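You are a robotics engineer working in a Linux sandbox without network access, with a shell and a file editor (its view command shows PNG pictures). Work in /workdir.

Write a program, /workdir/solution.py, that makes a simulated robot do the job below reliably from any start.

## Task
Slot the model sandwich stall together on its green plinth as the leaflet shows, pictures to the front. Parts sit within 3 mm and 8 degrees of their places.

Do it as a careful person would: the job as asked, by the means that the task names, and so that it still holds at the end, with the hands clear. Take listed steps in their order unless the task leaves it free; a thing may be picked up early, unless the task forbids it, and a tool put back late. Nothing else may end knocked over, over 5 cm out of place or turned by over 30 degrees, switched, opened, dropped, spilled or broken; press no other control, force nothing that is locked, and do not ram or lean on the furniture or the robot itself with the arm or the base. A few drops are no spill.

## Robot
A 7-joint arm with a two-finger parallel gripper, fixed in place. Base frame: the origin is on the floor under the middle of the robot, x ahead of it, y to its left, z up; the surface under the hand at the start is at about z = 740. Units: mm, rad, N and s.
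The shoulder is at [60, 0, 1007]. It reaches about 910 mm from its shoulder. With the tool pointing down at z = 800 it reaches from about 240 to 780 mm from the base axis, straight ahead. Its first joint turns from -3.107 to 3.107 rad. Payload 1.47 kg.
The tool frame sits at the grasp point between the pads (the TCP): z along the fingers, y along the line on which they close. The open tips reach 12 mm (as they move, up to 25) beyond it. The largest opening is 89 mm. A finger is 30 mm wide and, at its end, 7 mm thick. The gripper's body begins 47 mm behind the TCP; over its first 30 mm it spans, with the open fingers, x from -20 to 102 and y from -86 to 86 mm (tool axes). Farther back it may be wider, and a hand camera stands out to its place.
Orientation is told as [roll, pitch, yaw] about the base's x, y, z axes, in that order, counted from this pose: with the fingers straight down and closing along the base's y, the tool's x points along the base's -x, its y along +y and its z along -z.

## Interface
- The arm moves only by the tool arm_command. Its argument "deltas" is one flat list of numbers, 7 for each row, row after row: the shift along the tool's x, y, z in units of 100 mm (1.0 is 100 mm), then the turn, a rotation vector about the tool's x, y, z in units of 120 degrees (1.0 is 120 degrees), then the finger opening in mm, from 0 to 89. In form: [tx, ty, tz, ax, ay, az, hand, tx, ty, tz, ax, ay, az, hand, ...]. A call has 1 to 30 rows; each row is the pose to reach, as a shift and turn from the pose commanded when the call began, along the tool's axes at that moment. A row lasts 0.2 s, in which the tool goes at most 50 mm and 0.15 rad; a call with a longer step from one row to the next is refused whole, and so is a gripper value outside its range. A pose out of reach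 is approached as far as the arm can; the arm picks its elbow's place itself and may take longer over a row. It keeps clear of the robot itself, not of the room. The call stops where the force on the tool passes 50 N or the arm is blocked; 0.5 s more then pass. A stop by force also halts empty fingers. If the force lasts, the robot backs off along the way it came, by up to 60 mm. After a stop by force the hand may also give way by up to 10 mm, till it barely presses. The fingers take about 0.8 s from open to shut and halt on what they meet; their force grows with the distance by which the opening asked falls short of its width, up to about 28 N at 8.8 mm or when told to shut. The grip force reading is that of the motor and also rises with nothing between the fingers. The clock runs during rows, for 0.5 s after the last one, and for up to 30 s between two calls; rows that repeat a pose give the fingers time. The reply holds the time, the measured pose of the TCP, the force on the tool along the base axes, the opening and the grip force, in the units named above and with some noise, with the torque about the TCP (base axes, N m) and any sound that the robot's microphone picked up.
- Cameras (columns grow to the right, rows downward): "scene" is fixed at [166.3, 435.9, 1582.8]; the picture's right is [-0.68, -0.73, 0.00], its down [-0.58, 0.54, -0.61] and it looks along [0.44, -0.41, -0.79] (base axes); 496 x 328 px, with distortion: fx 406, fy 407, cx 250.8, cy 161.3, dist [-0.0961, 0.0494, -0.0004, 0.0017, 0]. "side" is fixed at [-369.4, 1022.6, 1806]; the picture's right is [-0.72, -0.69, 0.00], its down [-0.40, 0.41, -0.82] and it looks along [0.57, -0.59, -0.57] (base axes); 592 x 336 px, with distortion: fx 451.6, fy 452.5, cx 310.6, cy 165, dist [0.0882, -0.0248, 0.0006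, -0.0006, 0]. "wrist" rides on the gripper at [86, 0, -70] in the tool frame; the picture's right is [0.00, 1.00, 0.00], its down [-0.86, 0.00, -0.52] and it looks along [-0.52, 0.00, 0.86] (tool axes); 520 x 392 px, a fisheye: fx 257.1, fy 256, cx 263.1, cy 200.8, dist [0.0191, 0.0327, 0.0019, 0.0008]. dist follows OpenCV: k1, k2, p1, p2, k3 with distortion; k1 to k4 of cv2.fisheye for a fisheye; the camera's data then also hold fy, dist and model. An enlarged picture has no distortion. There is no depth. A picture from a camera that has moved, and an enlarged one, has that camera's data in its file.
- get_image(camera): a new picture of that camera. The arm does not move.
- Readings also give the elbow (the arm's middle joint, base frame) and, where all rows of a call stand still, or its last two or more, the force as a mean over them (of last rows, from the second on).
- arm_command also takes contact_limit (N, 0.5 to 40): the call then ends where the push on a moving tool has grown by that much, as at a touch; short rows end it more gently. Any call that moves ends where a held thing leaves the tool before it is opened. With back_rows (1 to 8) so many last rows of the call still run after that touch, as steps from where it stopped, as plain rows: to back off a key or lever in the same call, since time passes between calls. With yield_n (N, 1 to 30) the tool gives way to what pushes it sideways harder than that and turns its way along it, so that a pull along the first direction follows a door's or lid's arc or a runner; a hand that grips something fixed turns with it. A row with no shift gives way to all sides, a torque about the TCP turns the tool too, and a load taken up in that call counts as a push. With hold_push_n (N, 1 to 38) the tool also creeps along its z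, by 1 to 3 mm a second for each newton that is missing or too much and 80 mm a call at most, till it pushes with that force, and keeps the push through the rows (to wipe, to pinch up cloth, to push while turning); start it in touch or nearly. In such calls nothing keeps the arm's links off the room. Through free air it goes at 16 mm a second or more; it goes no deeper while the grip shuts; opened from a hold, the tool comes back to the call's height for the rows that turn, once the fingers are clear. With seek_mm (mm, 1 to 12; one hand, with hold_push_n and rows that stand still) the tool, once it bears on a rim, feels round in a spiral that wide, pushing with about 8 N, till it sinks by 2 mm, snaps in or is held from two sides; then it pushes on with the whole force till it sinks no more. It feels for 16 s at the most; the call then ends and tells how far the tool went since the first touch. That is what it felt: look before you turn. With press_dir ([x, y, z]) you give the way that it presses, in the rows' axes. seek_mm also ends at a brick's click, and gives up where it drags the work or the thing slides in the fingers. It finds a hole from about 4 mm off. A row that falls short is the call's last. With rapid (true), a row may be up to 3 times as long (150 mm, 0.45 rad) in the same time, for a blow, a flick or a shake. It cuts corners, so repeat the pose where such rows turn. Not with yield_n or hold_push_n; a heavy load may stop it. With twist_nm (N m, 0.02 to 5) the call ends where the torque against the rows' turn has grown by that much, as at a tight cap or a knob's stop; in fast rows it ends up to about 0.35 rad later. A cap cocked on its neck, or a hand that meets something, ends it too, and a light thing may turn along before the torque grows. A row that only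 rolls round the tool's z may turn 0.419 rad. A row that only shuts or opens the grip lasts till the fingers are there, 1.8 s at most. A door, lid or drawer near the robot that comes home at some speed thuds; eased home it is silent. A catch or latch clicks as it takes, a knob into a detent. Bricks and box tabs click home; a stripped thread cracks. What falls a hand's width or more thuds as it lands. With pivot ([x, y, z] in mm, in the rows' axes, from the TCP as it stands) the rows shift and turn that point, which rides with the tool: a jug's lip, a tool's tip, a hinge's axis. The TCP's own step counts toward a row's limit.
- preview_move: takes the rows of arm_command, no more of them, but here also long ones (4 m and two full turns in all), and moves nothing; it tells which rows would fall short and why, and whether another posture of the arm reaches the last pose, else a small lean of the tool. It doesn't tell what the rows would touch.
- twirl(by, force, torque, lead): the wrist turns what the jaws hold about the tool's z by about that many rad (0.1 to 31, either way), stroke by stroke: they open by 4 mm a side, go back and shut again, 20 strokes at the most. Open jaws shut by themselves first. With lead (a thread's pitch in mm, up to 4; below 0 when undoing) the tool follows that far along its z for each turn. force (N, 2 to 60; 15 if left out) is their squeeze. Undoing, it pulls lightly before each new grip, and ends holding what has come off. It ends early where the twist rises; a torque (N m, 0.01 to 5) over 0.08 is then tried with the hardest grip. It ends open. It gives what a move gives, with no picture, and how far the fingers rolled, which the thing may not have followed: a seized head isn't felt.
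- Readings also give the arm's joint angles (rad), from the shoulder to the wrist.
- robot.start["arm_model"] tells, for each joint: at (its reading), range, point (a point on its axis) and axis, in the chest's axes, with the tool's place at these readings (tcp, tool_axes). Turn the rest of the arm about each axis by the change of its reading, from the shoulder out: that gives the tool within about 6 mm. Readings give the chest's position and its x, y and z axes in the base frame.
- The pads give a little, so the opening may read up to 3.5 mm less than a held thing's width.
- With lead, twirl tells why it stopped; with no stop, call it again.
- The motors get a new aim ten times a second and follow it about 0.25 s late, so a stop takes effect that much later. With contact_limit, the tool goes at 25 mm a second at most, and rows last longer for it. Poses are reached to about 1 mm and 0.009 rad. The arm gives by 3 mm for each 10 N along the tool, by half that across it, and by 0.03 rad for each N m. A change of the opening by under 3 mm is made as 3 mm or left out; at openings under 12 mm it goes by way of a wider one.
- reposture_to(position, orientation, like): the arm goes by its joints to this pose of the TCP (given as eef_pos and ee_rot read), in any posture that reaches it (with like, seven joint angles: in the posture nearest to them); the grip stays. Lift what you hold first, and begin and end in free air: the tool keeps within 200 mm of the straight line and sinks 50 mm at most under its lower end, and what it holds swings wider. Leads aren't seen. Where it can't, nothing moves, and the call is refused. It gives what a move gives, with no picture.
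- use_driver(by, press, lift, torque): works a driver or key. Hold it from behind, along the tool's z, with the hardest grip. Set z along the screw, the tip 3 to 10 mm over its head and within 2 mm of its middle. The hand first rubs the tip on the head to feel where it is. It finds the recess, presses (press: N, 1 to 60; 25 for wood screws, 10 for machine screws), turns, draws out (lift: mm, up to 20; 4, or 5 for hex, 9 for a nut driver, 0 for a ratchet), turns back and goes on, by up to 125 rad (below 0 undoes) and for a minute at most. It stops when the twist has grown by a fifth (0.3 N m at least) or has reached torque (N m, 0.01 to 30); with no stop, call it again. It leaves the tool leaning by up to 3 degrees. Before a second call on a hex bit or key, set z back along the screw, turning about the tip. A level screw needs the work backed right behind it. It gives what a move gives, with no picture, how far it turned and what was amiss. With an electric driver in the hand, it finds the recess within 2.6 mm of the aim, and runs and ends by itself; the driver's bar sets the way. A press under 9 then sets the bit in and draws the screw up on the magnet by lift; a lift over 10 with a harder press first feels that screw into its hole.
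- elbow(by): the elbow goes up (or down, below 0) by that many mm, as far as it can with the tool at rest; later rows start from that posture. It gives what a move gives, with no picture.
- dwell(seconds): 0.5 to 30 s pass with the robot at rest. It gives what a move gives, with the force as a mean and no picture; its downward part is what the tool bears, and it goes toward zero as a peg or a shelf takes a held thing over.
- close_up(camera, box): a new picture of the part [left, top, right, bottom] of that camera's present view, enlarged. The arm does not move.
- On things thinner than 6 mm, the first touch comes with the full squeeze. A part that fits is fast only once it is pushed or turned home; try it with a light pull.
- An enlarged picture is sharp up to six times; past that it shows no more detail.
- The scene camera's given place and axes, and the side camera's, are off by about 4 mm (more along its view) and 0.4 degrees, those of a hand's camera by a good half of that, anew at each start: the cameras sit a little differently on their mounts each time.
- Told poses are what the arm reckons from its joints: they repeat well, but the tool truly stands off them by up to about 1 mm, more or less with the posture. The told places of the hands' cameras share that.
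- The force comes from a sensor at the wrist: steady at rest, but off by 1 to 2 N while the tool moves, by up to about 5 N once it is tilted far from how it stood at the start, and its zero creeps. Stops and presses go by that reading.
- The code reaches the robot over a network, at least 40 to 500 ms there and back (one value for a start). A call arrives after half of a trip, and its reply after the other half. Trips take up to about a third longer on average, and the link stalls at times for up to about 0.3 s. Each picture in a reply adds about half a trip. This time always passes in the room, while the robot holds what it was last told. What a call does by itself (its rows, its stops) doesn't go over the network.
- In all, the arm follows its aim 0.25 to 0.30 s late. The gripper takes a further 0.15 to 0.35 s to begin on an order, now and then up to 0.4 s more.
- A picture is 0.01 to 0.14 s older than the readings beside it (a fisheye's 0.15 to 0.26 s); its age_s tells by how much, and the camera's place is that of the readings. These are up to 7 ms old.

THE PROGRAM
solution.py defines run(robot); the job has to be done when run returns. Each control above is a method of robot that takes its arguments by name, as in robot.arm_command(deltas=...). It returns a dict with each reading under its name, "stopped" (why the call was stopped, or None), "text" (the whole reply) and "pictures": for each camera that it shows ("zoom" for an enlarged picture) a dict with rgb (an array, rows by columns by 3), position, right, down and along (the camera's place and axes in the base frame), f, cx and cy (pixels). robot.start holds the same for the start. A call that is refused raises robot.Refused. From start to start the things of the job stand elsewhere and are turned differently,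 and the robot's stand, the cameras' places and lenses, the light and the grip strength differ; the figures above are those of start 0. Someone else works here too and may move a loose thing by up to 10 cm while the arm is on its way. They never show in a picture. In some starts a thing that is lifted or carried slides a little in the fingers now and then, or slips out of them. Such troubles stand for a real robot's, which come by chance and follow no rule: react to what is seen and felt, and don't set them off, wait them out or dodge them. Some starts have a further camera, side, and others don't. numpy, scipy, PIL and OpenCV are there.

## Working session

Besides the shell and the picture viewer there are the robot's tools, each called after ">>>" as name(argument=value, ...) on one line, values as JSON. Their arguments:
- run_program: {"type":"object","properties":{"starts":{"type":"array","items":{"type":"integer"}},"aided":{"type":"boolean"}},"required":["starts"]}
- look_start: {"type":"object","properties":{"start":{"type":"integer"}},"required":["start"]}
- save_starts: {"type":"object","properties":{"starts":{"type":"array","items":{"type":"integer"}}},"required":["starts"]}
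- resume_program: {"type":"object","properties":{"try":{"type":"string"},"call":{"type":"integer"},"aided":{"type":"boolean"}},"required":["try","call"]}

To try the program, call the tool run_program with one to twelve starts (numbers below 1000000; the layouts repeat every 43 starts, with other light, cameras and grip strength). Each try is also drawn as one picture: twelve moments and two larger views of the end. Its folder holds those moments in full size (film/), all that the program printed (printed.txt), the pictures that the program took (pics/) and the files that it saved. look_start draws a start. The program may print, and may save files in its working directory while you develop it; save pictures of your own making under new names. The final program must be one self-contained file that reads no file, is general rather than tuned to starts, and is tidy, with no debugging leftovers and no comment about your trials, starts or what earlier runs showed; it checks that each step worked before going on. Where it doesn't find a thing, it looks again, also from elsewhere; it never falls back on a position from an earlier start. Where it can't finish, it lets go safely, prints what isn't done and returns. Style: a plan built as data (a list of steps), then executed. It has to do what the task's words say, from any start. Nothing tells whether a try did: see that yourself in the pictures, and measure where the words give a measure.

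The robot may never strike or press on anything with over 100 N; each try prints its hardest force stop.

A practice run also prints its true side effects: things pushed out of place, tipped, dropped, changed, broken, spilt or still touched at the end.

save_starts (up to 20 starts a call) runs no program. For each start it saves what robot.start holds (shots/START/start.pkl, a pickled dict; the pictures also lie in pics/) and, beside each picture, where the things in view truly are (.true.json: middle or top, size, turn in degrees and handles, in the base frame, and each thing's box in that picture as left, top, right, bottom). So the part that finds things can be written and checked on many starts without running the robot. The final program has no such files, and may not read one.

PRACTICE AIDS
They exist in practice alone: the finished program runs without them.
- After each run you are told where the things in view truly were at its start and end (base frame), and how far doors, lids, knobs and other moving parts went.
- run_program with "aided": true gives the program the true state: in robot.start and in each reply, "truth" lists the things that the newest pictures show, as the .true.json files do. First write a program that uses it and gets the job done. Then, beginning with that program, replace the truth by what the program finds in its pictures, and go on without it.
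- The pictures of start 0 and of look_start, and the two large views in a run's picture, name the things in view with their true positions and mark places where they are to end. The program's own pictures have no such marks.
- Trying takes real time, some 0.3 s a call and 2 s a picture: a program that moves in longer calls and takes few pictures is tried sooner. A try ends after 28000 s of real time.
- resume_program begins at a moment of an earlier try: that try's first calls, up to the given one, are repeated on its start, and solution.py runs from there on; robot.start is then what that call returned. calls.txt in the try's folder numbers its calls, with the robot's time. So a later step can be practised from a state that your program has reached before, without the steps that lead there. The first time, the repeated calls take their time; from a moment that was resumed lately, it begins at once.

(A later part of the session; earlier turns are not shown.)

```bash
cd /workdir; cat src/3_vision.py
```

```text
# ---------------------------------------------------------------- vision

def told_pose(picture):
    return frame(picture["position"], picture["right"], picture["down"], picture["along"])


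def pixels(lens, points):
    """Where points, given in a camera's frame, show in its picture."""
    x, y, z = np.moveaxis(points, -1, 0)
    if lens.get("model") == "fisheye":
        r = np.hypot(x, y) + 1e-9
        w = np.arctan2(r, z)
        scale = w * np.polyval([*lens["dist"][::-1], 1], w * w) / r
    else:
        scale = 1 / np.maximum(z, 1.0)
        if lens.get("model") == "radial":
            k1, k2 = lens["dist"][:2]
            scale = scale * np.polyval([k2, k1, 1], np.minimum((x * x + y * y) * scale**2, 1))
    return np.stack([lens["f"] * scale * x + lens["cx"],
                     lens.get("fy", lens["f"]) * scale * y + lens["cy"]], -1)


class View:
    """A picture, its camera, and how the hand stood when it was taken."""

    def __init__(self, picture, camera, hand):
        self.lens, self.camera = picture, camera
        self.hand, self.hand_shape, self.known = hand, hand.shape, {hand: hand.pose}
        self.rgb = np.ascontiguousarray(picture["rgb"], np.float32)
        self.size, self.alike = np.array(self.rgb.shape[1::-1]), None
        grain = self.rgb - cv2.GaussianBlur(self.rgb, (0, 0), 1.5)
        self.faint = 0.35 + 0.4 * np.median(abs(grain))

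    def where(self, thing):
        return thing.pose_given(self.known)

    def shape_of(self, thing):
        return self.hand_shape if thing is self.hand else thing.shape

    @property
    def eye(self):
        return self.where(self.camera)[:3, 3]

    def project(self, points):
        return pixels(self.lens, apply(inv(self.where(self.camera)), points))

    def inside(self, spots, border):
        return ((spots > border) & (spots < self.size - 1 - border)).all(-1)

    def entry(self, thing, points, grow=0.0):
        back = inv(self.where(thing))
        return self.shape_of(thing).entry(apply(back, self.eye), apply(back, points), grow)

    def hidden(self, points, owner, things):
        """Which of a thing's points lie behind itself, or behind or next to another thing."""
        return np.any([self.entry(thing, points, -0.15 if thing is owner else 1.3) < 1
                       for thing in things], axis=0)

    def logs(self):
        return np.log(cv2.GaussianBlur(self.rgb, (0, 0), 1.2) + 4)

    def sample(self, image, points):
        """The values of an image of this view's size where the points show."""
        spots = np.clip(np.rint(self.project(points)).astype(int), 0, self.size - 1)
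        return image[spots[..., 1], spots[..., 0]]

    def marks(self, thing, things, most):
        """The visible marks of a thing: their points, directions and dark sides."""
        where = self.where(thing)
        marks = self.shape_of(thing).marks(apply(inv(where), self.eye))
        points = apply(where, marks[:, :3])
        ways, darks = marks[:, 3:6] @ where[:3, :3].T, marks[:, 6:9] @ where[:3, :3].T
        spots = self.project(points)
        stride = norm(self.project(points + ways) - spots, axis=1)
        keep = self.inside(spots, 4) & (stride * marks[:, 9] > 3.5)
        keep[keep] = ~self.hidden(points[keep], thing, things)
        weight = keep * stride * np.clip(15 / marks[:, 9], 1, 1 if thing.shape.profile else 4)
        count = np.floor(np.cumsum(weight) / max(5.0, weight.sum() / most))
        keep &= np.diff(count, prepend=0) > 0
        return points[keep], ways[keep], darks[keep]

    def edges_across(self, points, ways, darks, span):
        """For each mark, the picture's edges within span pixels across it.

        Returns their offsets and strengths, and how the mark's own offset grows as it moves.
        """
        spots = self.project(points)
        tangent = unit(self.project(points + 0.1 * ways) - spots)
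        normal = tangent[:, ::-1] * (1, -1)
        growth = np.stack([((self.project(points + 0.1 * axis) - spots) * normal).sum(1) / 0.1
                           for axis in np.eye(3)], 1)
        steps = np.arange(-span - 3, span + 3.1, 0.5)
        grid = (spots[:, None, None] + steps[:, None] * normal[:, None, None]
                + np.arange(-2, 3)[:, None, None] * 1.2 * tangent[:, None, None])
        flat = grid.reshape(len(spots), -1, 2).astype(np.float32)
        colours = cv2.remap(self.rgb, flat, None, cv2.INTER_LINEAR, None, cv2.BORDER_REPLICATE)
        profile = colours.reshape(*grid.shape[:3], 3).mean(1)
        slope = 2 * gaussian_filter1d(profile, 2.2, axis=1, order=1, mode="nearest")
        grey = slope.mean(2)
        steep = np.sqrt(grey**2 + 4 * slope.var(2))
        wrong_way = grey * (growth * darks).sum(1)[:, None] > 0
        left, mid, right = steep[:, :-2], steep[:, 1:-1], steep[:, 2:]
        peak = (mid > left) & (mid >= right) & ~wrong_way[:, 1:-1] & (mid > self.faint)
        offsets = steps[1:-1] + 0.25 * (right - left) / np.maximum(2 * mid - left - right, 1e-6)
        strengths = peak * mid**2 / (mid**2 + (3 * self.faint)**2) * (1 + 0.1 * np.log1p(mid))
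        best = np.argsort(-strengths, axis=1)[:, :max(3, int(span / 3))]
        return (np.take_along_axis(offsets, best, 1), np.take_along_axis(strengths, best, 1),
                growth)


def pivot_of(thing):
    return np.zeros(3) if thing.shape is None else thing.shape.centre


def gather(views, shown, free, things, span):
    """The edges near all visible marks, and how the marks move with the free things."""
    found = []
    for view, thing in itertools.product(views, shown):
        points, ways, darks = view.marks(thing, things, 400 // len(views) ** 0.5)
        if not len(points):
            continue
        growth = view.edges_across(points, ways, darks, 1)[2]
        columns = []
        for mover, spread in free.items():
            where = view.where(mover)
            sign = int(thing.rides_on(mover)) - int(view.camera.rides_on(mover))
            lever = np.radians(np.cross(points - apply(where, pivot_of(mover)), growth))
            columns.append(sign * np.c_[growth @ where[:3, :3], lever @ where[:3, :3]] * spread)
        found.append((view, points, ways, darks, np.hstack(columns)))
    if not found:
        return None
    motion = np.vstack([f[4] for f in found])
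    span = span or int(np.clip(2.7 * np.percentile(norm(motion, axis=1), 90), 6, 110))
    edges = [view.edges_across(points, ways, darks, span) for view, points, ways, darks, _ in found]
    return np.vstack([e[0] for e in edges]), np.vstack([e[1] for e in edges]), motion, span


def matches(offsets, strengths, shifts, blur):
    """For marks shifted so, the weight of the best edge for each, and that edge's offset."""
    weights = strengths / (1 + ((offsets - shifts[..., None]) / blur) ** 2) ** 2
    best = weights.argmax(-1)
    return weights.max(-1), offsets[np.arange(len(offsets)), best]


def climb(offsets, strengths, motion, guesses, moved, blurs):
    """Improves each guess, a move in units of the spreads; returns the best of them."""
    worth = min(1.0, 60 / len(motion))
    for blur in blurs:
        weights, goals = matches(offsets, strengths, guesses @ motion.T, blur)
        pull = (weights * 4 * worth / (blur**2 + 5))[..., None] * motion
        stiffness = pull.transpose(0, 2, 1) @ motion + np.eye(len(moved))
        guesses = np.linalg.solve(stiffness, ((goals[:, None] @ pull)[:, 0] - moved)[..., None])[..., 0]
    weights = matches(offsets, strengths, guesses @ motion.T, 2.0)[0]
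    return guesses[np.argmax(worth * weights.sum(1) - 0.5 * ((guesses + moved) ** 2).sum(1))]


def likely_moves(offsets, strengths, motion, span):
    """The most promising of many random moves, and the blur that they are good to."""
    blur = max(2.0, span / 12)
    shifts = np.arange(-span, span + 1.0)
    table = matches(offsets, strengths, np.repeat(shifts[:, None], len(motion), 1), 1.5 * blur)[0]
    table[[0, -1]] = 0
    random = np.random.default_rng(0)
    guesses = random.normal(size=(4000, motion.shape[1])) * random.uniform(0.2, 1.3, (4000, 1))
    for scatter in (0.25, 0.1, 0.0):
        rows = np.clip(np.rint(guesses @ motion.T) + span, 0, 2 * span).astype(int)
        score = (table[rows, np.arange(len(motion))].sum(1) * min(1.0, 60 / len(motion))
                 - 0.5 * (guesses**2).sum(1))
        best = guesses[np.argsort(-score)[:40]]
        if not scatter:
            return np.vstack([best[:20], np.zeros(motion.shape[1])]), blur
        guesses = np.repeat(best, 50, 0)
        guesses[1::2] += scatter * random.normal(size=guesses[1::2].shape)
        guesses = np.unique(guesses, axis=0)


def fit(views, shown, free, things):
    """Moves the free things till the edges of the shown ones match the pictures.

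    free tells for each thing how far it may be off, along and about its own axes.
    Returns how well the visible marks then lie on edges, from 0 to 1.
    """
    moved = np.zeros(6 * len(free))
    for span in (None, 7, 4, 4):
        gathered = gather(views, shown, free, things, span)
        if gathered is None or len(gathered[0]) < 12:
            return 0.0
        offsets, strengths, motion, reach = gathered
        if span is None:
            guesses, blur = likely_moves(offsets, strengths, motion, reach)
            blurs = np.geomspace(1.5 * blur, 1.5, 8)
        else:
            guesses, blurs = np.zeros((1, len(moved))), np.geomspace(span / 2.5, 1.0, 5)
        step = climb(offsets, strengths, motion, guesses, moved, blurs)
        moved += step
        for (thing, spread), part in zip(free.items(), step.reshape(-1, 6)):
            pivot, change = pivot_of(thing), part * spread
            thing.local = thing.local @ pose(pivot + change[:3], change[3:]) @ pose(-pivot)
    weights = matches(offsets, strengths, motion @ step, 1.8)[0]
    return float(np.mean(weights > 0.3) + np.mean(np.minimum(weights, 1))) / 2


def edge_maps(view, slack):
    """For eight directions, how well an edge runs so within slack pixels of each place."""
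    smooth = cv2.GaussianBlur(view.rgb, (0, 0), 0.9)
    dx, dy = (cv2.Sobel(smooth, cv2.CV_32F, *order) / 8 for order in ((1, 0), (0, 1)))
    tensor = ((dx + 1j * dy) ** 2).mean(2)
    strength = abs(tensor) / (abs(tensor) + (3 * view.faint) ** 2)
    maps = [strength * np.exp(3 * (np.cos(np.angle(-tensor) - k * np.pi / 4) - 1)) for k in range(8)]
    maps = [cv2.GaussianBlur(maximum_filter(m, 2 * slack + 1), (0, 0), 0.7 * slack) for m in maps]
    return np.array(maps) - 0.6 * cv2.GaussianBlur(np.mean(maps, 0), (0, 0), 3 * slack)


def tints(view):
    """The logarithms of red and of blue over green."""
    return view.logs[..., ::2] - view.logs[..., 1:2]


def standing_out(view, size):
    """How much each pixel differs from what is round it, from 0 to 1."""
    ground = cv2.medianBlur(view.rgb.astype(np.uint8), min(255, int(2.2 * size) | 1))
    change = view.logs - np.log(ground + 4.0)
    change -= np.clip(change.mean(2, keepdims=True), -0.3, 0)
    return 1 - np.exp(-(change**2).sum(2) / 0.2**2)


def changes(view, things, earlier):
    """How much each pixel differs from what earlier views show of the same spot of the same thing.

    It is 0 to 1, or below 0 where none of them shows that spot.
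    """
    lens, (rows, columns) = view.lens, np.mgrid[1:view.size[1]:3, 1:view.size[0]:3]
    rays = np.stack([columns - lens["cx"], rows - lens["cy"], np.full(rows.shape, lens["f"])], -1)
    ends = apply(view.where(view.camera), 900 * unit(rays.reshape(-1, 3)))
    shares = np.array([view.entry(thing, ends) for thing in things])
    points, owners = view.eye + (ends - view.eye) * shares.min(0)[:, None], shares.argmin(0)
    colours, least = view.logs[rows, columns].reshape(-1, 3), np.full(len(points), np.inf)
    for old in earlier:
        moves = np.array([old.where(thing) @ inv(view.where(thing)) for thing in things])[owners]
        there = (moves[:, :3, :3] @ points[..., None])[..., 0] + moves[:, :3, 3]
        seen = old.inside(old.project(there), 1)
        seen[seen] = ~old.hidden(there[seen] + 4 * unit(old.eye - there[seen]), None, old.known)
        if seen.sum() > 500:
            change = colours[seen] - old.sample(old.logs, there[seen])
            change -= np.median(change, 0)
            change -= 0.8 * np.clip(change.mean(1, keepdims=True), -0.4, 0.4)
            least[seen] = np.minimum(least[seen], norm(change, axis=1))
    result = np.where(np.isinf(least), -1, 1 - np.exp(-(least / 0.09) ** 2))
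    sizes = np.array([thing.shape.radius for thing in things])[owners]
    result[sizes < 100] = 0.15 + 0.4 * np.maximum(result[sizes < 100], 0)
    result[(sizes > 1000) & (points[:, 2] > BENCH + 6)] = 0
    return cv2.resize(result.reshape(rows.shape), tuple(view.size), interpolation=cv2.INTER_NEAREST)


def likeness(view, thing, point, others, earlier):
    """How much each pixel is new to the picture, or else stands out, and has the thing's tint."""
    odd = standing_out(view, 2 * thing.shape.radius * view.lens["f"] / norm(point - view.eye))
    if earlier:
        changed = changes(view, others, earlier)
        odd = np.where(changed < 0, 0.7 * odd, changed)
    if thing.name not in TINTS:
        return odd
    tint = np.array(TINTS[thing.name])
    return odd * np.exp(-((tints(view) - tint) ** 2).sum(2) / (0.35 + 0.3 * norm(tint)) ** 2)


def pattern(view, thing, others):
    """How strong a pattern the near face of a plate shows, and how squarely it is seen."""
    eye = apply(inv(thing.pose), view.eye)
    points = thing.shape.centre + corners(np.arange(-50, 50.1), (0,), np.arange(-50, 50.1))
    face = (thing.shape.distance(points) < 0).reshape(101, 101)
    points = apply(thing.pose, points + (0, 1.5 * np.sign(eye[1]), 0))
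    seen = view.inside(view.project(points), 2) & ~view.hidden(points, thing, others)
    seen = ~maximum_filter(~(face & seen.reshape(101, 101)), 7)
    if seen.sum() < 100:
        return 0.0, 0.0
    logs = view.sample(view.logs, points).reshape(101, 101, 3)
    ground = gaussian_filter(logs * seen[..., None], (3, 3, 0))[seen]
    detail = logs[seen] - ground / gaussian_filter(seen * 1.0, 3)[seen, None]
    square = abs(unit(eye - thing.shape.centre)[1]) * seen.sum() / (~maximum_filter(~face, 7)).sum()
    return np.percentile(norm(detail, axis=1), 85), square


def search(view, shape, rests, places, gap, most):
    """Scores and poses, that gap apart, for a shape in one of the rests at one of the places."""
    camera, alike = view.where(view.camera), view.alike
    places = places[view.inside(view.project(places), 3)]
    if not len(places):
        return []
    scale = view.lens["f"] / np.median(norm(places - view.eye, axis=1))
    maps = edge_maps(view, max(1, round(scale * max(1.5, shape.radius / 25))))

    def lookup(points):
        found = np.rint(pixels(view.lens, points)).astype(int)
        return np.clip(found, 0, view.size - 1).T[::-1]

    seen = apply(inv(camera), places).astype(np.float32)
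    promise = cv2.blur(alike, (int(2 * scale * shape.radius) | 1,) * 2)[tuple(lookup(seen))]
    keep = promise > 0.1 * min(0.3, promise.max())
    places, seen = places[keep], seen[keep]
    cells = np.unique(np.floor(places[:, :2] / 120), axis=0, return_inverse=True)[1].ravel()
    found = []
    for cell, rest in itertools.product(np.unique(cells), rests):
        here = np.flatnonzero(cells == cell)
        middle, turn = places[here].mean(0), (rest[:3, :3].T @ camera[:3, :3]).astype(np.float32)
        origins = seen[here, None] + (rest[:3, 3] @ camera[:3, :3]).astype(np.float32)
        body = alike[tuple(lookup(origins + shape.flesh[:40] @ turn))].mean(0)
        good = np.argsort(-body)[:400]
        eye = apply(inv(rest), view.eye - middle)
        marks = shape.marks(eye)
        marks = marks[::max(1, len(marks) // 160)]
        marks = marks[shape.entry(eye, marks[:, :3], -0.15) == 1]
        points = middle + apply(rest, marks[:, :3])
        ways = view.project(points + marks[:, 3:6] @ rest[:3, :3].T) - view.project(points)
        bins = np.rint(np.arctan2(ways[:, 1], ways[:, 0]) * 8 / np.pi).astype(int) % 8
        rows, columns = lookup(origins[good] + marks[:, :3].astype(np.float32) @ turn)
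        score = np.average(maps[bins[:, None], rows, columns], 0, norm(ways, axis=1)) * body[good]
        found += [(score[k], pose(places[here[good[k]]]) @ rest) for k in np.argsort(-score)[:2]]
    return distinct(shape, found, gap, most)


def distinct(shape, found, gap, most):
    """The best of the scores and poses, each that gap from the better ones."""
    best = []
    for score, where in sorted(found, key=lambda item: -item[0]):
        if len(best) < most and all(mismatch(shape, where, other) > gap for _, other in best):
            best.append((score, where))
    return best


def carve(views, places, things):
    """For places in space, how much all views show a new thing there, and an edge of it."""
    body, rim = np.ones((2, len(places)), np.float32)
    for view in views:
        scale = view.lens["f"] / norm(places.mean(0) - view.eye)
        edges = np.clip(edge_maps(view, max(1, round(0.8 * scale))).max(0), 0, 1)
        body *= view.sample(maximum_filter(view.alike, round(2 * scale)), places) ** (2 / len(views))
        rim *= view.sample(edges + 0.05, places) ** (1 / len(views))
    some = np.flatnonzero(body > 0.03)
    for thing in things:
        inside = thing.shape.distance(apply(inv(thing.pose), places[some])) < -1.5
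        body[some[inside]] = 0
    return body, rim * np.sqrt(body)


def tumble(views, shape, point, things, most):
    """Scores and poses, in any attitude near the point, that fill what looks like the shape."""
    random, reach = np.random.default_rng(0), round(shape.radius / 2 + 17)
    steps, low = np.arange(2 * reach), point - (2 * reach, 2 * reach, 20)
    places = low + 2 * np.stack(np.meshgrid(steps, steps, steps[:reach + 20], indexing="ij"), -1)
    fields = [field.reshape(places.shape[:3]) for field in carve(views, places.reshape(-1, 3), things)]
    marks = shape.fixed_marks[:, :3]
    probes = [(p - shape.centre).astype(np.float32)
              for p in (shape.flesh[:40], marks[random.permutation(len(marks))[:80]])]

    def score(centres, turns, slack):
        turns, total = turns.as_matrix().astype(np.float32), 1.0
        for field, points in zip(fields, probes):
            field = np.pad(gaussian_filter(maximum_filter(field, 2 * slack + 1), 0.5 + slack / 2), 1)
            cells = ((centres - low + 3)[:, None].astype(np.float32) + points @ turns.transpose(0, 2, 1)) / 2
            cells = np.ravel_multi_index(cells.astype(int).T, field.shape, mode="clip")
            total = total * field.ravel()[cells].mean(0)
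        return total

    weights = gaussian_filter(fields[1] ** 2, shape.radius / 8).ravel().astype(float) + 1e-12
    centres = places.reshape(-1, 3)[random.choice(len(weights), 60000, p=weights / weights.sum())]
    turns = Rotation.from_quat(random.normal(size=(60000, 4)))
    best = np.argsort(-score(centres, turns, 2))[:300]
    for scatter in np.geomspace(7, 0.7, 12):
        steps = (scatter * random.normal(size=(300, 30, 6)) * np.linspace(0, 1, 30)[:, None]).reshape(-1, 6)
        best = np.repeat(best, 30)
        centres = centres[best] + steps[:, :3]
        turns = Rotation.from_rotvec(steps[:, 3:] * 1.3 / shape.radius) * turns[best]
        scores = score(centres, turns, int(scatter / 2.5))
        best = scores.reshape(300, 30).argmax(1) + 30 * np.arange(300)
    found = [(scores[k], pose(centres[k], turns[k].as_rotvec(degrees=True)) @ pose(-shape.centre))
             for k in best]
    return distinct(shape, found, 8, most)


def mismatch(shape, a, b):
    """How far apart the ends of a shape are in two poses, whichever way it faces."""
    x = 0 if shape.profile else shape.radius
    points = shape.centre + corners((-x, x), (0,), (-shape.radius, shape.radius)) * 0.7
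    return min(norm(apply(a, points) - apply(b @ rz(turn), points), axis=1).max() for turn in (0, 180))


def lying(shape, rests, step):
    """The shape in those rests, turned all round, on z = 0 with its centre over the origin."""
    result = []
    for tilt, spin in rests:
        turned_so = rx(tilt) @ ry(spin)
        x, y, _ = apply(turned_so, shape.centre)
        rest = at(-x, -y, -apply(turned_so, shape.skin)[:, 2].min()) @ turned_so
        alike = shape.profile and abs(rest[2, 2]) > 0.99
        result += [rz(turn) @ rest for turn in range(0, 1 if alike else 360, step)]
    return result


def grid(centre, reach, step):
    steps = np.arange(-reach, reach + 0.1, step)
    return centre + corners(steps, steps, (0,))
```

```bash
cd /workdir; cat src/4_arm.py; cat src/5_plan.py
```

```text
# ---------------------------------------------------------------- the arm

DOWN = ry(180)


class Chain:
    """The arm's joints, as its model tells them."""

    def __init__(self, start):
        model = start["arm_model"]
        chest = frame(start["chest position"], *start["chest axes"])
        self.zero = np.array(model["at"])
        self.points = apply(chest, model["point"])
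        self.axes = unit(np.array(model["axis"]) @ chest[:3, :3].T)
        self.tool = chest @ frame(model["tcp"], *model["tool_axes"])
        self.low, self.high = (np.array(model["range"]) + (0.15, -0.15)).T
        self.low[3] = 0.6

    def forward(self, joints):
        """The tool's pose, and a point on each joint's axis with that axis."""
        where, points, axes = np.eye(4), [], []
        for point, axis, angle in zip(self.points, self.axes, np.degrees(joints - self.zero)):
            points.append(apply(where, point))
            axes.append(where[:3, :3] @ axis)
            joint = pose(turn=axis * angle)
            joint[:3, 3] = point - joint[:3, :3] @ point
            where = where @ joint
        return where @ self.tool, np.array(points), np.array(axes)

    def solve(self, goal, like=None):
        """Joint angles for a tool pose, or None; like the given ones, or with the elbow up."""
        heading = np.arctan2(*(goal[1::-1, 3] - self.points[0, 1::-1]))
        level = swing(goal[:3, 2], -UP) @ goal
        roll = (heading - np.arctan2(level[1, 0], level[0, 0]) + np.pi) % (2 * np.pi) - np.pi
        joints = np.array([heading, 0.4, 0, 1.5, 0, 1.2, roll]) if like is None else like
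        low, high = np.minimum(self.low, joints - 0.1), np.maximum(self.high, joints + 0.1)
        if like is None:
            low, high = self.low, self.high
        for _ in range(30):
            joints = np.clip(joints, low, high)
            tool, points, axes = self.forward(joints)
            miss = np.r_[goal[:3, 3] - tool[:3, 3], 300 * np.radians(turn_of(goal @ inv(tool)))]
            if norm(miss) < 0.2:
                return joints
            slopes = np.vstack([np.cross(axes, tool[:3, 3] - points).T, 300 * axes.T])
            slopes[:, 2] = 0
            step = np.linalg.solve(slopes.T @ slopes + 30 * np.eye(7), slopes.T @ miss)
            joints = joints + step * min(1.0, 0.5 / abs(step).max())
        return None


class Arm:
    """Moves the hand, and keeps the thing that stands for it where the hand is."""

    def __init__(self, robot):
        self.robot, self.chain = robot, Chain(robot.start)
        self.hand = Thing("hand")
        self.base = Thing("base", turned([(100, -400), (100, 150)]), pose(self.chain.points[1]))
        self.trim = np.eye(4)
        self.read(robot.start)
        self.opening = min(89.0, self.gap)
        self.lenses = robot.start["pictures"]
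        self.cameras = {name: Thing(name, local=told_pose(lens))
                        for name, lens in self.lenses.items()}
        self.mount = inv(self.chain.tool) @ self.cameras["wrist"].local
        self.cameras["wrist"] = Thing("wrist", local=self.mount, parent=self.hand)

    @property
    def pose(self):
        return self.hand.local

    def read(self, reply):
        self.told = pose(reply["eef_pos"])
        self.told[:3, :3] = Rotation.from_euler("xyz", reply["ee_rot"]).as_matrix() @ DOWN[:3, :3]
        self.hand.local = self.told @ self.trim
        self.gap = float(reply["finger_gap"])
        self.hand.shape = hand_shape(round(2 * self.gap) / 2)
        self.joints = np.array(reply["joint angles"], float)
        self.force = np.array(reply["ft_force"], float)
        self.stopped = reply["stopped"]

    def call(self, control, **arguments):
        try:
            return getattr(self.robot, control)(**arguments)
        except self.robot.Refused as refusal:
            raise Trouble(f"the robot refused a call ({refusal})") from refusal

    def follow(self, path, rest=2, **options):
        """Runs through the poses and rests at the last; tells whether it got there."""
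        path = list(path) + [path[-1]] * rest
        while path:
            back, deltas = inv(self.pose), []
            while path and len(deltas) < 7 * 30 and norm(turn_of(back @ path[0])) < 165:
                goal = path.pop(0)
                step = back @ goal
                deltas += [*step[:3, 3] / 100, *turn_of(step) / 120, self.opening]
            self.read(self.call("arm_command", deltas=[float(d) for d in deltas], **options))
            if self.stopped or max(np.divide(apart(self.pose, goal), (15, 4))) > 1:
                return False
        return True

    def line(self, goal, step=12.0, **options):
        """Goes straight to a pose, by that many mm a row."""
        distance, angle = apart(self.pose, goal)
        count = int(np.ceil(max(distance / step, angle / 5, 1)))
        return self.follow([between(self.pose, goal, (k + 1) / count) for k in range(count)],
                           **options)

    def shift(self, by, **options):
        return self.line(pose(by) @ self.pose, **options)

    def raise_elbow(self):
        """Brings the elbow back on top if it has drifted to one side."""
        shoulder, elbow, wrist = self.chain.forward(self.joints)[1][1::2]
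        if abs((elbow - shoulder) @ unit(np.cross(UP, wrist - shoulder))) > 70:
            self.read(self.call("elbow", by=200))

    def fingers(self, opening):
        self.opening = float(np.clip(opening, 0, 89))
        self.follow([self.pose], rest=3)

    def look(self, points, camera="wrist"):
        """An enlarged picture that takes in the points."""
        lens = self.lenses[camera]
        spots = pixels(lens, apply(inv(self.cameras[camera].pose), points))
        size = np.array(lens["rgb"].shape[1::-1])
        low, high = np.clip(spots.min(0), 0, size), np.clip(spots.max(0), 0, size)
        half = np.minimum(max(*(high - low) / 2, size[0] / 12), size / 2)
        middle = np.clip((low + high) / 2, half, size - half)
        box = [int(round(v)) for v in (*(middle - half), *(middle + half))]
        picture = self.call("close_up", camera=camera, box=box)["pictures"]["zoom"]
        if camera == "wrist":
            self.hand.local = told_pose(picture) @ inv(self.mount)
            self.trim = inv(self.told) @ self.hand.local
        return View(picture, self.cameras[camera], self.hand)


class Room:
    """Tells how much room the hand and its load have among things that stand still."""

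    def __init__(self, things):
        self.obstacles = [(thing.shape, thing.pose) for thing in things]

    def around(self, shape, where, enough):
        least = enough
        for other, place in self.obstacles:
            there = inv(place) @ where
            if shape.distance(apply(inv(there), [other.centre]))[0] - other.radius < least:
                least = min(least, other.distance(apply(there, shape.skin)).min(),
                            shape.distance(apply(inv(there), other.skin)).min())
                if least < -1:
                    break
        return least

    def left(self, where, gap, load=None, enough=40.0):
        """The least distance to a thing, with the hand at this pose and opening."""
        least = self.around(hand_shape(round(gap)), where, enough)
        if load is not None and least > -1:
            least = self.around(load.shape, pose(-6 * UP) @ where @ load.local, least)
        return least


def ladder(chain, where, like):
    """Heights and joint angles on the way up from a pose, drawn in as far as reach needs."""
    inward, draw, rungs = -unit(where[:3, 3] * (1, 1, 0)), 0, []
    for rise in (15, 30, 55, 80, 110, 150, 200, 260):
        for draw in range(draw, 200, 10):
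            joints = chain.solve(pose(UP * rise + draw * inward) @ where, like)
            if joints is not None:
                rungs.append((where[2, 3] + rise, joints))
                break
    return rungs


def rows_through(chain, stops, room, gap, load, margin):
    """Rows along straight lines in joint space, shorter near things, or None if too near."""
    ends = [chain.forward(joints)[0] for joints in (stops[0], stops[-1])]
    tight = [min(4.0, room.left(end, gap, load)) - 1.0 for end in ends]
    rows = [ends[0]]
    for a, b in zip(stops, stops[1:]):
        share = 0.0
        pace = max(np.multiply(apart(chain.forward(a)[0], chain.forward(b)[0]), (1.2, 6)).max(),
                   300 * abs(b - a).max(), 1e-6)
        free = room.left(rows[-1], gap, load)
        while share < 1:
            share = min(1.0, share + np.clip(1.1 * free, 7, 40) / pace)
            rows.append(chain.forward(a + share * (b - a))[0])
            free = room.left(rows[-1], gap, load)
            near = (t + margin / 70 * apart(rows[-1], end)[0] for t, end in zip(tight, ends))
            if free < min(margin, *near):
                return None
    return rows[1:]


def route(arm, goal, room, gap, load):
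    """Rows that take the hand to the goal over whatever is in the way, or None."""
    joints = arm.chain.solve(goal)
    if joints is None:
        return None
    up, down = ladder(arm.chain, arm.pose, arm.joints), ladder(arm.chain, goal, joints)[::-1]
    heights = [0] + sorted(height for height, _ in up + down)
    for margin, top in itertools.product((16, 7, 2.5), heights):
        stops = [arm.joints, *(rung for height, rung in up + down if height <= top), joints]
        rows = rows_through(arm.chain, stops, room, gap, load, margin)
        if rows:
            return evened([arm.pose, *rows[:-1], goal])
    return None


def evened(path):
    """The path after its first pose, with no step too long for a row."""
    rows = []
    for a, b in zip(path, path[1:]):
        count = int(np.ceil(max(*np.divide(apart(a, b), (45, 8)), 1)))
        rows += [between(a, b, (k + 1) / count) for k in range(count)]
    return rows


# ---------------------------------------------------------------- the plan

@dataclass(eq=False)
class Step:
    """One picture of the leaflet."""
    part: str
    onto: tuple         # the things that take it
    place: tuple        # where it ends, in the plinth's frame
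    turns: tuple        # the ways it may face
    depth: float        # how far it slides in
    aside: tuple        # where it waits for a look at both halves of the joint
    holds: tuple        # where the pads may take it: (x, z, width), the best first
    play: tuple = (0.8, 0.3)    # how far off along its x and y it still goes in
    bevel: tuple = (1.5, 0)     # how much farther off it is caught by a bevel
    home: tuple = (-3.0, 1.8)   # between which heights over its place it is in
    rest: np.ndarray = field(default_factory=pose)      # its pose there, if not upright


ANY = tuple(range(0, 360, 15))
PLAN = [
    Step("back wall", ("plinth",), (-40, 45, 0), (0,), 10, (0, -9),
         ((0, 60, 3), (15, 60, 3), (-15, 60, 3))),
    Step("left wall", ("plinth",), (-86.5, 21.5, 0), (-90, 90), 10, (-13, -4), ((0, 63, 3),)),
    Step("right wall", ("plinth",), (6.5, 21.5, 0), (90, -90), 10, (13, -4), ((0, 63, 3),)),
    Step("dotted panel", ("plinth",), (-40, -2, 0), (0,), 10, (0, -10),
         ((0, 24, 3), (0, 28, 3), (0, 32, 3))),
    Step("counter", ("dotted panel",), (-40, -2, 32), (0,), 6, (0, -24), ((0, 5, 24),)),
    Step("roof", ("left wall", "right wall"), (-40, 17.5, 74), (0,), 6, (0, -45),
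         ((0, 13, 13), (0, 14.3, 13)), (0.6, 1.1), (0, 1.5)),
    Step("sign", ("roof",), (-40, 17.5, 87.5), (0,), 10, (0, -10), ((0, 20, 3),)),
    Step("dark tree", ("plinth",), (66, 28, 0), (0,), 10, (0, -9), ((0, 44, 3), (0, 52, 3))),
    Step("pale tree", ("dark tree",), (66, 28, 0), (90, -90), 72, (0, -14),
         ((20.5, 50, 3), (-20.5, 50, 3)), (0.5, 0.8), (0, 1)),
    Step("table", ("plinth",), (58, -31, 0), ANY, 10, (0, -26),
         ((0, 23, 34), (0, 1.5, 22)), (0.8, 0.8), (1, 1)),
    Step("parasol", ("table",), (58, -31, 7), ANY, 20, (0, -12), ((0, 56, 46),),
         (1.5, 1.5), (1.5, 1.5)),
    Step("chalkboard", ("plinth",), (-78, -42, 0), (0,), 10, (0, -9),
         ((0, 30, 3), (-4, 39, 3))),
]
STEPS = {step.part: step for step in PLAN}

# The height on each thing at which it takes another part.
MOUTHS = {"plinth": 0, "dotted panel": 38, "left wall": 80, "right wall": 80, "roof": 13.5,
          "dark tree": 50, "table": 27}

# The slots in which a plate may be stood for a new grip: (thing, place, way it runs, length).
SLOTS = ([("board", (*HOLDERS[name][:2], 0), 0, tab + 0.5) for name, tab in TABS.items()]
         + [("plinth", step.place, step.turns[0], TABS[step.part] + 0.5)
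            for step in PLAN if step.onto == ("plinth",) and step.part in TABS])


def parkings(name):
    """Steps that stand a plate in a slot: upright, on its side or on a corner, with what that costs."""
    for spin, cost in {0: 0, 90: 20, -90: 20, 78: 30, -78: 30, 102: 30, -102: 30}.items():
        x, _, z = apply(ry(spin), SHAPES[name].fixed_marks[:, :3]).T
        sunk = x[z < z.min() + 9.5]
        rest = at(-(sunk.min() + sunk.max()) / 2, 0, -10 - z.min()) @ ry(spin)
        for base, place, turn, length in SLOTS if name in TABS else ():
            spare = length - np.ptp(sunk)
            if spare > 0:
                yield cost, Step(name, (base,), place, (turn, turn + 180), 10, (0, -9), (),
                                 (0.6 + spare / 2, 0.3), home=(-9, 4), rest=rest)
```

```bash
cd /workdir; sed -n 1,420p src/6_job.py
```

```text
# ---------------------------------------------------------------- looking

AHEAD = np.array([550.0, 60.0, BENCH])
VANTAGES = corners((390, 620), (-400, -150, 100, 350), (BENCH,))


def surround(thing, margin):
    """Points that take in a thing with a margin round it."""
    points = apply(thing.pose, np.vstack(thing.shape.solids))
    return (points[:, None] + margin * np.vstack([np.eye(3), -np.eye(3)])).reshape(-1, 3)


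def viewpoint(point, yaw, lean, distance):
    """The hand's pose from which its camera sees the point from that side, clear of the fingers."""
    ahead = np.array([86, 0, -70]) + distance * np.array([-0.26, 0, 0.966])
    return pose(point) @ rz(yaw) @ ry(-lean) @ DOWN @ pose(-ahead)


def upright(where):
    result = swing(where[:3, 2], UP) @ where
    result[:3, 3] = where[:3, 3]
    return result


class Workplace:
    """Keeps track of where the things are, and takes the hand about among them."""

    def __init__(self, robot):
        self.arm = Arm(robot)
        self.hand, self.wrist = self.arm.hand, self.arm.cameras["wrist"]
        self.things = {name: Thing(name, shape) for name, shape in SHAPES.items()}
        self.board, self.plinth = self.things["board"], self.things["plinth"]
        self.surroundings = Thing("surroundings", SURROUNDINGS, np.eye(4), self.board)
        self.lost, self.haunts, self.clutter, self.earlier, self.held = set(), {}, [], [], None

    def present(self):
        return [thing for thing in self.things.values()
                if thing.local is not None and thing not in self.lost]

    def room(self, without=None, clutter=True):
        standing = [thing for thing in self.things.values() if thing.local is not None
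                    and thing not in (self.held, without) and thing not in self.lost - {self.plinth}]
        if self.board.local is not None:
            standing.append(self.surroundings)
        return Room([self.arm.base, *standing, *self.clutter * clutter])

    def floor_at(self, points):
        """The points, each put down on what a thing would lie on there."""
        points = np.array(points, float)
        points[:, 2] = BENCH + 16 if self.board.local is None else self.board.pose[2, 3] - 16
        for thing in (self.board, self.plinth):
            if thing in self.present():
                flat = apply(inv(thing.pose), points) * (1, 1, 0)
                points[thing.shape.distance(flat - UP) < 0, 2] = thing.pose[2, 3]
        return points

    def way_to(self, goal, opening=None):
        gap = max(self.arm.gap, opening or 0)
        return (route(self.arm, goal, self.room(), gap, self.held)
                or self.clutter and route(self.arm, goal, self.room(clutter=False), gap, self.held))

    def travel(self, goal, opening=None):
        """Takes the hand to the goal; tells whether there was a way."""
        arm = self.arm
        for again in range(3):
            arm.raise_elbow()
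            rows = self.way_to(goal, opening)
            if not rows:
                return False
            arm.opening = arm.opening if opening is None else opening
            if not arm.follow(rows):
                if arm.stopped:
                    raise Trouble(f"the arm stopped on its way ({arm.stopped})")
                return False
            distance, angle = apart(arm.pose, goal)
            if distance < 3 + again and angle < 1.5 + again:
                return True
        return False

    def go_and_see(self, point, distance, yaws=(-90, 90, 180), slant=0):
        """Takes the camera to where it sees the point, from the first side that it can."""
        room = self.room()
        for (far, lean), yaw in itertools.product(((0, slant), (0, 0), (60, 0), (0, 20), (60, 30)), yaws):
            goal = viewpoint(point, yaw, lean, distance + far)
            if room.left(goal, self.arm.gap, self.held) > 12 and self.travel(goal):
                return True
        return False

    def fit(self, views, shown, free):
        return fit(views, shown, free, list(dict.fromkeys([self.hand, *self.present(), *shown])))

    def best_fit(self, views, thing, guesses, spread, weigh=lambda views, thing: 1.0):
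        """Fits a thing from each guess at its local pose, keeps the best and tells its quality."""
        tried = [(0.0, thing.local)]
        for thing.local in guesses:
            quality = self.fit(views, [thing], {thing: spread})
            tried.append((quality * weigh(views, thing), thing.local))
        quality, thing.local = max(tried, key=lambda item: item[0])
        return quality

    def overview(self, points):
        """The scene camera's view of the points, and how well it could be aligned on the plinth."""
        view = self.arm.look(points, "scene")
        before = view.camera.local
        quality = self.fit([view], [self.plinth], {view.camera: (1, 1, 0.5, 0, 0, 0.05)})
        if quality < 0.6:
            view.camera.local = before
        return view, quality

    def survey(self):
        """Finds the plinth, the board and the parts that may have rolled off it."""
        arm, plinth, board = self.arm, self.plinth, self.board
        for thing in self.things.values():
            thing.put(None)
        self.find(plinth)
        board.put(plinth.pose @ inv(at(*HOLDERS["plinth"])))
        parts = [thing for thing in self.things.values() if thing not in (board, plinth)]
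        for part in parts:
            part.put(board.pose @ at(*HOLDERS[part.name]), board)
        plinth_views = self.calibrate()
        board.put(plinth.pose @ inv(at(*HOLDERS["plinth"])))
        views = []
        for point in apply(board.pose, [(-150, 0, 0), (150, 0, 0)]):
            if self.go_and_see(point, 330):
                views.append(arm.look(grid(point, 200, 200)))
        self.fit(views, [board], {board: (25, 25, 0, 0, 0, 5)})
        if self.fit(views, [board], {board: (2, 2, 0, 0, 0, 0.4)}) < 0.5:
            raise Trouble("the parts board was not found")
        scene = arm.look(surround(board, 20), "scene")
        for reach in (4, 1):
            self.fit([scene], self.present(), {scene.camera: reach * np.repeat((1, 0.1), 3)})
        loose = [part for part in parts if part.shape.profile]
        self.lost |= {part for part in loose if not self.confirm(part)}
        for part in loose:
            with contextlib.suppress(Hopeless):
                self.locate(part)
        self.earlier = plinth_views + views
        for view in self.earlier:
            view.known |= {thing: thing.pose for thing in [*self.present(), self.surroundings]}

    def calibrate(self):
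        """Feels how high the plinth is, then sees it from three sides to learn how the camera sits."""
        arm, plinth = self.arm, self.plinth
        if (not self.travel(plinth.pose @ at(30, 0, tip_of(0) + 18) @ DOWN, 0)
                or arm.shift(-32 * UP, step=2.5, contact_limit=2.5)):
            raise Trouble("the fingers did not meet the plinth")
        plinth.local[2, 3] = arm.pose[2, 3] - tip_of(0)
        arm.shift(20 * UP)
        views = [arm.look(surround(plinth, 12)) for yaw in (-90, 180, 90)
                 if self.go_and_see(plinth.pose[:3, 3], 230, (yaw,))]
        for _ in range(2 * (len(views) > 1)):
            spots, terms = [], []
            for view in views:
                self.fit([view], [plinth], {plinth: (4, 4, 0, 0, 0, 1), self.wrist: (0, 0, 2, 0, 0, 0)})
                spots += list(plinth.local[:2, 3])
                terms += list(np.c_[np.eye(2), -view.where(self.hand)[:2, :2]])
            plinth.local[:2, 3], shift = np.linalg.lstsq(terms, spots, rcond=None)[0].reshape(2, 2)
            self.wrist.local = at(*shift, 0) @ self.wrist.local
        free = {plinth: (1, 1, 0, 0, 0, 0.5), self.wrist: (1.5, 1.5, 1.5, 0.25, 0.25, 0.25)}
        if len(views) < 2 or min(self.fit(views, [plinth], free) for _ in range(2)) < 0.8:
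            self.wrist.local = arm.mount
            raise Trouble("the plinth did not stay where it was seen")
        return views

    def confirm(self, part, yaws=(-90, 90, 180)):
        """Whether a close look shows the part where it is thought to be."""
        return (self.go_and_see(part.centre, 200, yaws)
                and self.refit([self.arm.look(surround(part, 10))], part) > 0.55)

    def refit(self, views, part):
        """Measures anew a part that stands where it was."""
        spread = (1.5, 1.5, 0.5, 1.5, 1.5, 0) if part.shape.profile else (1, 1, 0.2, 0.8, 0.2, 0.5)
        before = part.local
        quality = self.fit(views, [part], {part: spread})
        if quality < 0.55:
            part.local = before
        return quality

    def others(self, thing):
        """All else that pictures may show."""
        things = [other for other in self.present() if not other.rides_on(thing)]
        return things + [self.hand] + [self.surroundings] * (self.board.local is not None)

    def look_for(self, thing, point, reach):
        """A view round the point that tells for each pixel how much it looks like the thing."""
        view = self.arm.look(grid(point, reach, reach))
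        earlier = [old for old in self.earlier if thing in old.known and thing is not self.plinth]
        view.alike = likeness(view, thing, point, self.others(thing), earlier)
        return view

    def candidates(self, view, thing, places, gap, most):
        """Scores and poses of the thing at those of the places that the view shows."""
        places = places[norm(places[:, :2], axis=1) > 260]
        places = places[~view.hidden(places + 6 * UP, None, self.others(thing))]
        rests = lying(thing.shape, RESTS[thing.name], 15 if thing.shape.profile else 6)
        return search(view, thing.shape, rests, places, gap, most)

    def leads(self, view, thing, point, last):
        """The spots round the point at which the view may show the thing, the likeliest first."""
        places = self.floor_at(grid(point, 280, max(4, thing.shape.radius / 20)))
        found = self.candidates(view, thing, places, 2 * thing.shape.radius, 6)
        found = [(score, apply(guess, thing.shape.centre)) for score, guess in found if score > 0.06]
        found.sort(key=lambda item: -item[0] / (200**2 + norm(item[1] - last) ** 2))
        return [centre for _, centre in found]

    def locate(self, thing):
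        if thing in self.lost:
            self.find(thing)

    def find(self, thing):
        """Looks for a thing: where it was taken from or brought to, then ever farther off."""
        last = AHEAD if thing.local is None else thing.centre
        self.lost.add(thing)
        for haunt in self.haunts.get(thing, ()):
            point = apply(haunt, thing.shape.centre)
            if norm((point - last)[:2]) < 130 and self.examine(thing, self.floor_at([point])[0]):
                return
        points = self.floor_at([last, last, *sorted(VANTAGES, key=lambda p: norm(p - last))])
        for point, yaws in zip(points, itertools.cycle([(-90, 90, 180), (180, 90, -90)])):
            if not self.go_and_see(point, 330, yaws):
                continue
            leads = self.leads(self.look_for(thing, point, 180), thing, point, last)
            if any(self.examine(thing, lead) for lead in leads[:3]):
                return
        raise Hopeless(f"the {thing.name} was not found")

    def examine(self, thing, point):
        """Whether close looks from several sides show the thing near the point; it is then put there."""
        shape, views, before = thing.shape, [], (thing.local, thing.parent)
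        last = None if thing.local is None else thing.pose
        reach, spread = shape.radius + 35, (3, 3, 3, 5, 5, 5)
        if thing is self.plinth:
            spread = (4, 4, 10 * (self.board.local is None), 0, 0, 3)
        places = self.floor_at(grid(point, 36, max(2.4, shape.radius / 35)))
        haunts = [haunt for haunt in self.haunts.get(thing, ())
                  if norm((apply(haunt, shape.centre) - point)[:2]) < 50]

        def look_from(*sides):
            for yaws in sides:
                if self.go_and_see(point, 170 + 0.8 * reach, yaws, 12):
                    views.append(self.look_for(thing, point, reach))

        def best_of(known, found):
            guesses = [*known, *(where for _, where in found)]
            return self.best_fit(views, thing, guesses, spread, self.credence)

        thing.put(None)
        look_from(*[(-90, 90), (180, 135, -135)][:1 if self.board.local is None else 2])
        flat = [found for view in views for found in self.candidates(view, thing, places, 12, 4)]
        there = best_of(haunts, flat) > (0.68 if thing is self.plinth else 0.8)
        if not there and thing is not self.plinth and any(view.alike.mean() > 0.01 for view in views):
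            look_from((90, 45, -45))
            known = haunts + [thing.local] * (thing.local is not None)
            there = best_of(known, tumble(views, shape, point, self.others(thing), 10)) > 0.66
        if not there:
            thing.local, thing.parent = before
            return False
        self.lost.remove(thing)
        if thing.name in TABS or thing.name == "counter":
            self.tell_face(views, thing, last)
        self.note_clutter(thing)
        return True

    def credence(self, views, thing):
        """From 0 to 1, how far the thing's pose covers pixels that look like it."""
        points, values = apply(thing.pose, thing.shape.flesh), []
        for view in views:
            seen = view.inside(view.project(points), 1) & ~view.hidden(points, None, self.others(thing))
            values += list(view.sample(view.alike, points[seen]))
        return min(1.0, np.mean(values) / 0.3) if len(values) > len(points) / 2 else 0.0

    def tell_face(self, views, part, before):
        """Takes a plain face for a plate's back; else the part faces as it did, and right way up."""
        if part.name == "counter":
            if part.pose[2, 2] < 0:
                part.local = part.local @ at(0, 0, 6) @ ry(180)
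            wrong = part.pose[:3, 1] @ self.board.pose[:3, 1] < 0
        else:
            seen = [(*pattern(view, part, self.others(part)), view) for view in views]
            strength, square, view = max(seen, key=lambda item: item[1])
            wrong = part.pose[:3, 1] @ before[:3, 1] < 0
            if part.name in PLAIN_BACKED and square > 0.25:
                wrong = (apply(inv(part.pose), view.eye)[1] > 0) != (strength < 0.08)
        if wrong:
            part.local = part.local @ rz(180)

    def note_clutter(self, part):
        """Takes what is coloured on the bench round the part for something to keep off."""
        if part is self.plinth or part.centre[2] > self.board.pose[2, 3] + 25:
            return
        view = self.arm.look(grid(part.centre, 150, 150))
        points = self.floor_at(grid(part.centre, 200, 5))
        seen = view.inside(view.project(points + 10 * UP), 1) & (points[:, 2] < self.board.pose[2, 3] - 8)
        seen &= ~view.hidden(points + 10 * UP, None, [self.surroundings])
        beyond = view.eye + 1.2 * (points + 10 * UP - view.eye)
        seen &= ~view.hidden(beyond, None, [self.hand, *self.present()])
        if seen.sum() < 500:
            return
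        tint = view.sample(tints(view), points[seen] + 10 * UP)
        seen[seen] = norm(tint - np.median(tint, 0), axis=1) > 0.3
        mask = cv2.morphologyEx(seen.reshape(81, 81).astype(np.uint8), cv2.MORPH_OPEN, np.ones((4, 4)))
        count, labels = cv2.connectedComponents(mask)
        for label in range(1, count):
            foot = points[labels.ravel() == label]
            foot = foot[ConvexHull(foot[:, :2]).vertices]
            top = (3 * foot + foot.mean(0)) / 4 + 55 * UP
            heap = Thing("clutter", Shape([np.vstack([foot, foot + 25 * UP, top])]), np.eye(4))
            self.clutter = [old for old in self.clutter if norm(old.centre - heap.centre) > 20] + [heap]


# ---------------------------------------------------------------- holding

@dataclass(eq=False)
class Grip:
    """Where the hand is in the frame of the part that it holds, and how wide that is.

    A grip by a flat part's edges tells the pose in which the fingertips are 3 mm off its near face,
    and the shift that takes them on to its far face. It is gentle, as the pads overlap so little.
    """
    hand: np.ndarray
    width: float
    cost: float
    reach: np.ndarray = field(default_factory=lambda: np.zeros(3))

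    @property
    def by_edges(self):
        return self.reach.any()

    @property
    def opening(self):
        return self.width + (10 if self.width < 10 else 12)

    @property
    def shut(self):
        return self.width - 5 if self.by_edges else 0

    def holds(self, gap):
        return gap > max(self.shut + 1.2, self.width - 5)


def face_grips(holds, tilts, insets, cost):
    for (rank, (x, z, width)), tilt, inset, flip in itertools.product(holds, tilts, insets, (0, 180)):
        hand = at(x, 0, z) @ ry(tilt) @ rz(flip) @ DOWN @ at(0, 0, inset - tip_of(width))
        yield Grip(hand, width, cost + 12 * rank - 3 * inset)


def edge_grips(name):
    plane, thickness = SLABS.get(name, (np.eye(4), 3))
    leans = (0, 25, -25, 38, -38, 45, -45, 52, -52, 58, -58)
    for (rank, (x, z, angle, width)), lean, face, flip in itertools.product(
            enumerate(EDGE_HOLDS[name]), leans, (0, 180), (90, 270)):
        for side in {x, -x}:
            over = plane @ at(side, 0, z) @ ry(angle) @ rx(face) @ at(0, -3 - thickness / 2, 0)
            turn = rx(lean - 90) @ rz(flip)
            corner = 13.5 * np.sign(round(turn[1, 0], 3))
            yield Grip(over @ turn @ at(-corner, 0, -tip_of(width)), width, 40 + 8 * rank,
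                       over[:3, 1] * (3 + thickness))


def rim_grips(name):
    """Grips by the faces of a flat part, just inside its rim, all round it."""
    plane, thickness = SLABS.get(name, (np.eye(4), 3))
    shape = SHAPES[name]
    middle = apply(inv(plane), shape.centre) * (1, 0, 1)
    for angle in np.radians(range(0, 360, 45)):
        line = middle + np.outer(np.arange(70), (np.cos(angle), 0, np.sin(angle)))
        inside = np.flatnonzero(shape.distance(apply(plane, line)) < -1.4)
        if len(inside) and inside[-1] > 9:
            x, _, z = line[inside[-1] - 9]
            for grip in face_grips([(0, (x, z, thickness))], range(0, 360, 15), (8,), 45):
                yield Grip(plane @ grip.hand, grip.width, grip.cost)


@functools.lru_cache(maxsize=None)
def grips_for(step):
    """The ways to hold a part. It costs extra if the camera would look down on the parasol."""
    shape = SHAPES[step.part]
    if shape.profile:
        grips = list(face_grips(enumerate(step.holds), range(0, 181, 10), (11, 8, 5.5), 0))
    else:
        grips = list(face_grips(enumerate(step.holds), range(-50, 51, 5), (8,), 0))
    if step.part in EDGE_HOLDS:
        grips += [*rim_grips(step.part), *edge_grips(step.part)]
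    for grip in grips:
        if step.part == "parasol" and grip.hand[1, 1] > 0:
            grip.cost += 0.5 * angle_between(grip.hand[:3, 2], -UP)
    alone = Room([Thing(step.part, shape, np.eye(4))])
    return [grip for grip in grips
            if alone.left(pose(grip.reach) @ grip.hand, grip.opening, enough=3) > 1.5]


def lean_of(grip, poses):
    """How far the hand leans at the least, holding the part so at one of the poses."""
    return np.degrees(np.arccos(min(1.0, -(poses[:, 2] @ grip.hand[:, 2]).min())))


def pinched(part, grip):
    """The held part's pose in the hand once the pads have centred and squared it."""
    local = part.local
    point = apply(grip.hand, (0, 0, tip_of(grip.width) - 8))
    spot = apply(local, point) * (1, 0, 1)
    if part.shape.profile:
        squared = swing(local[:3, 2], local[:3, 2] * (1, 0, 1)) @ local
    else:
        squared = swing(local[:3, :3] @ grip.hand[:3, 1], np.array([0, 1.0, 0])) @ local
    return pose(spot - apply(squared, point)) @ squared


def rolls_of(part):
    """The poses that the part may as well be taken to have: a round one's, rolled about its axis."""
    where = part.pose
    if not part.shape.profile:
        return [where]
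    if abs(where[2, 2]) < 0.98:
        where = where @ rz(np.degrees(np.arctan2(where[2, 1], where[2, 0])))
    rolls = [where @ rz(roll) for roll in ANY]
    return sorted((r for r in rolls if abs(r[2, 1]) < 0.3), key=lambda r: round(abs(r[2, 1]), 1))
```

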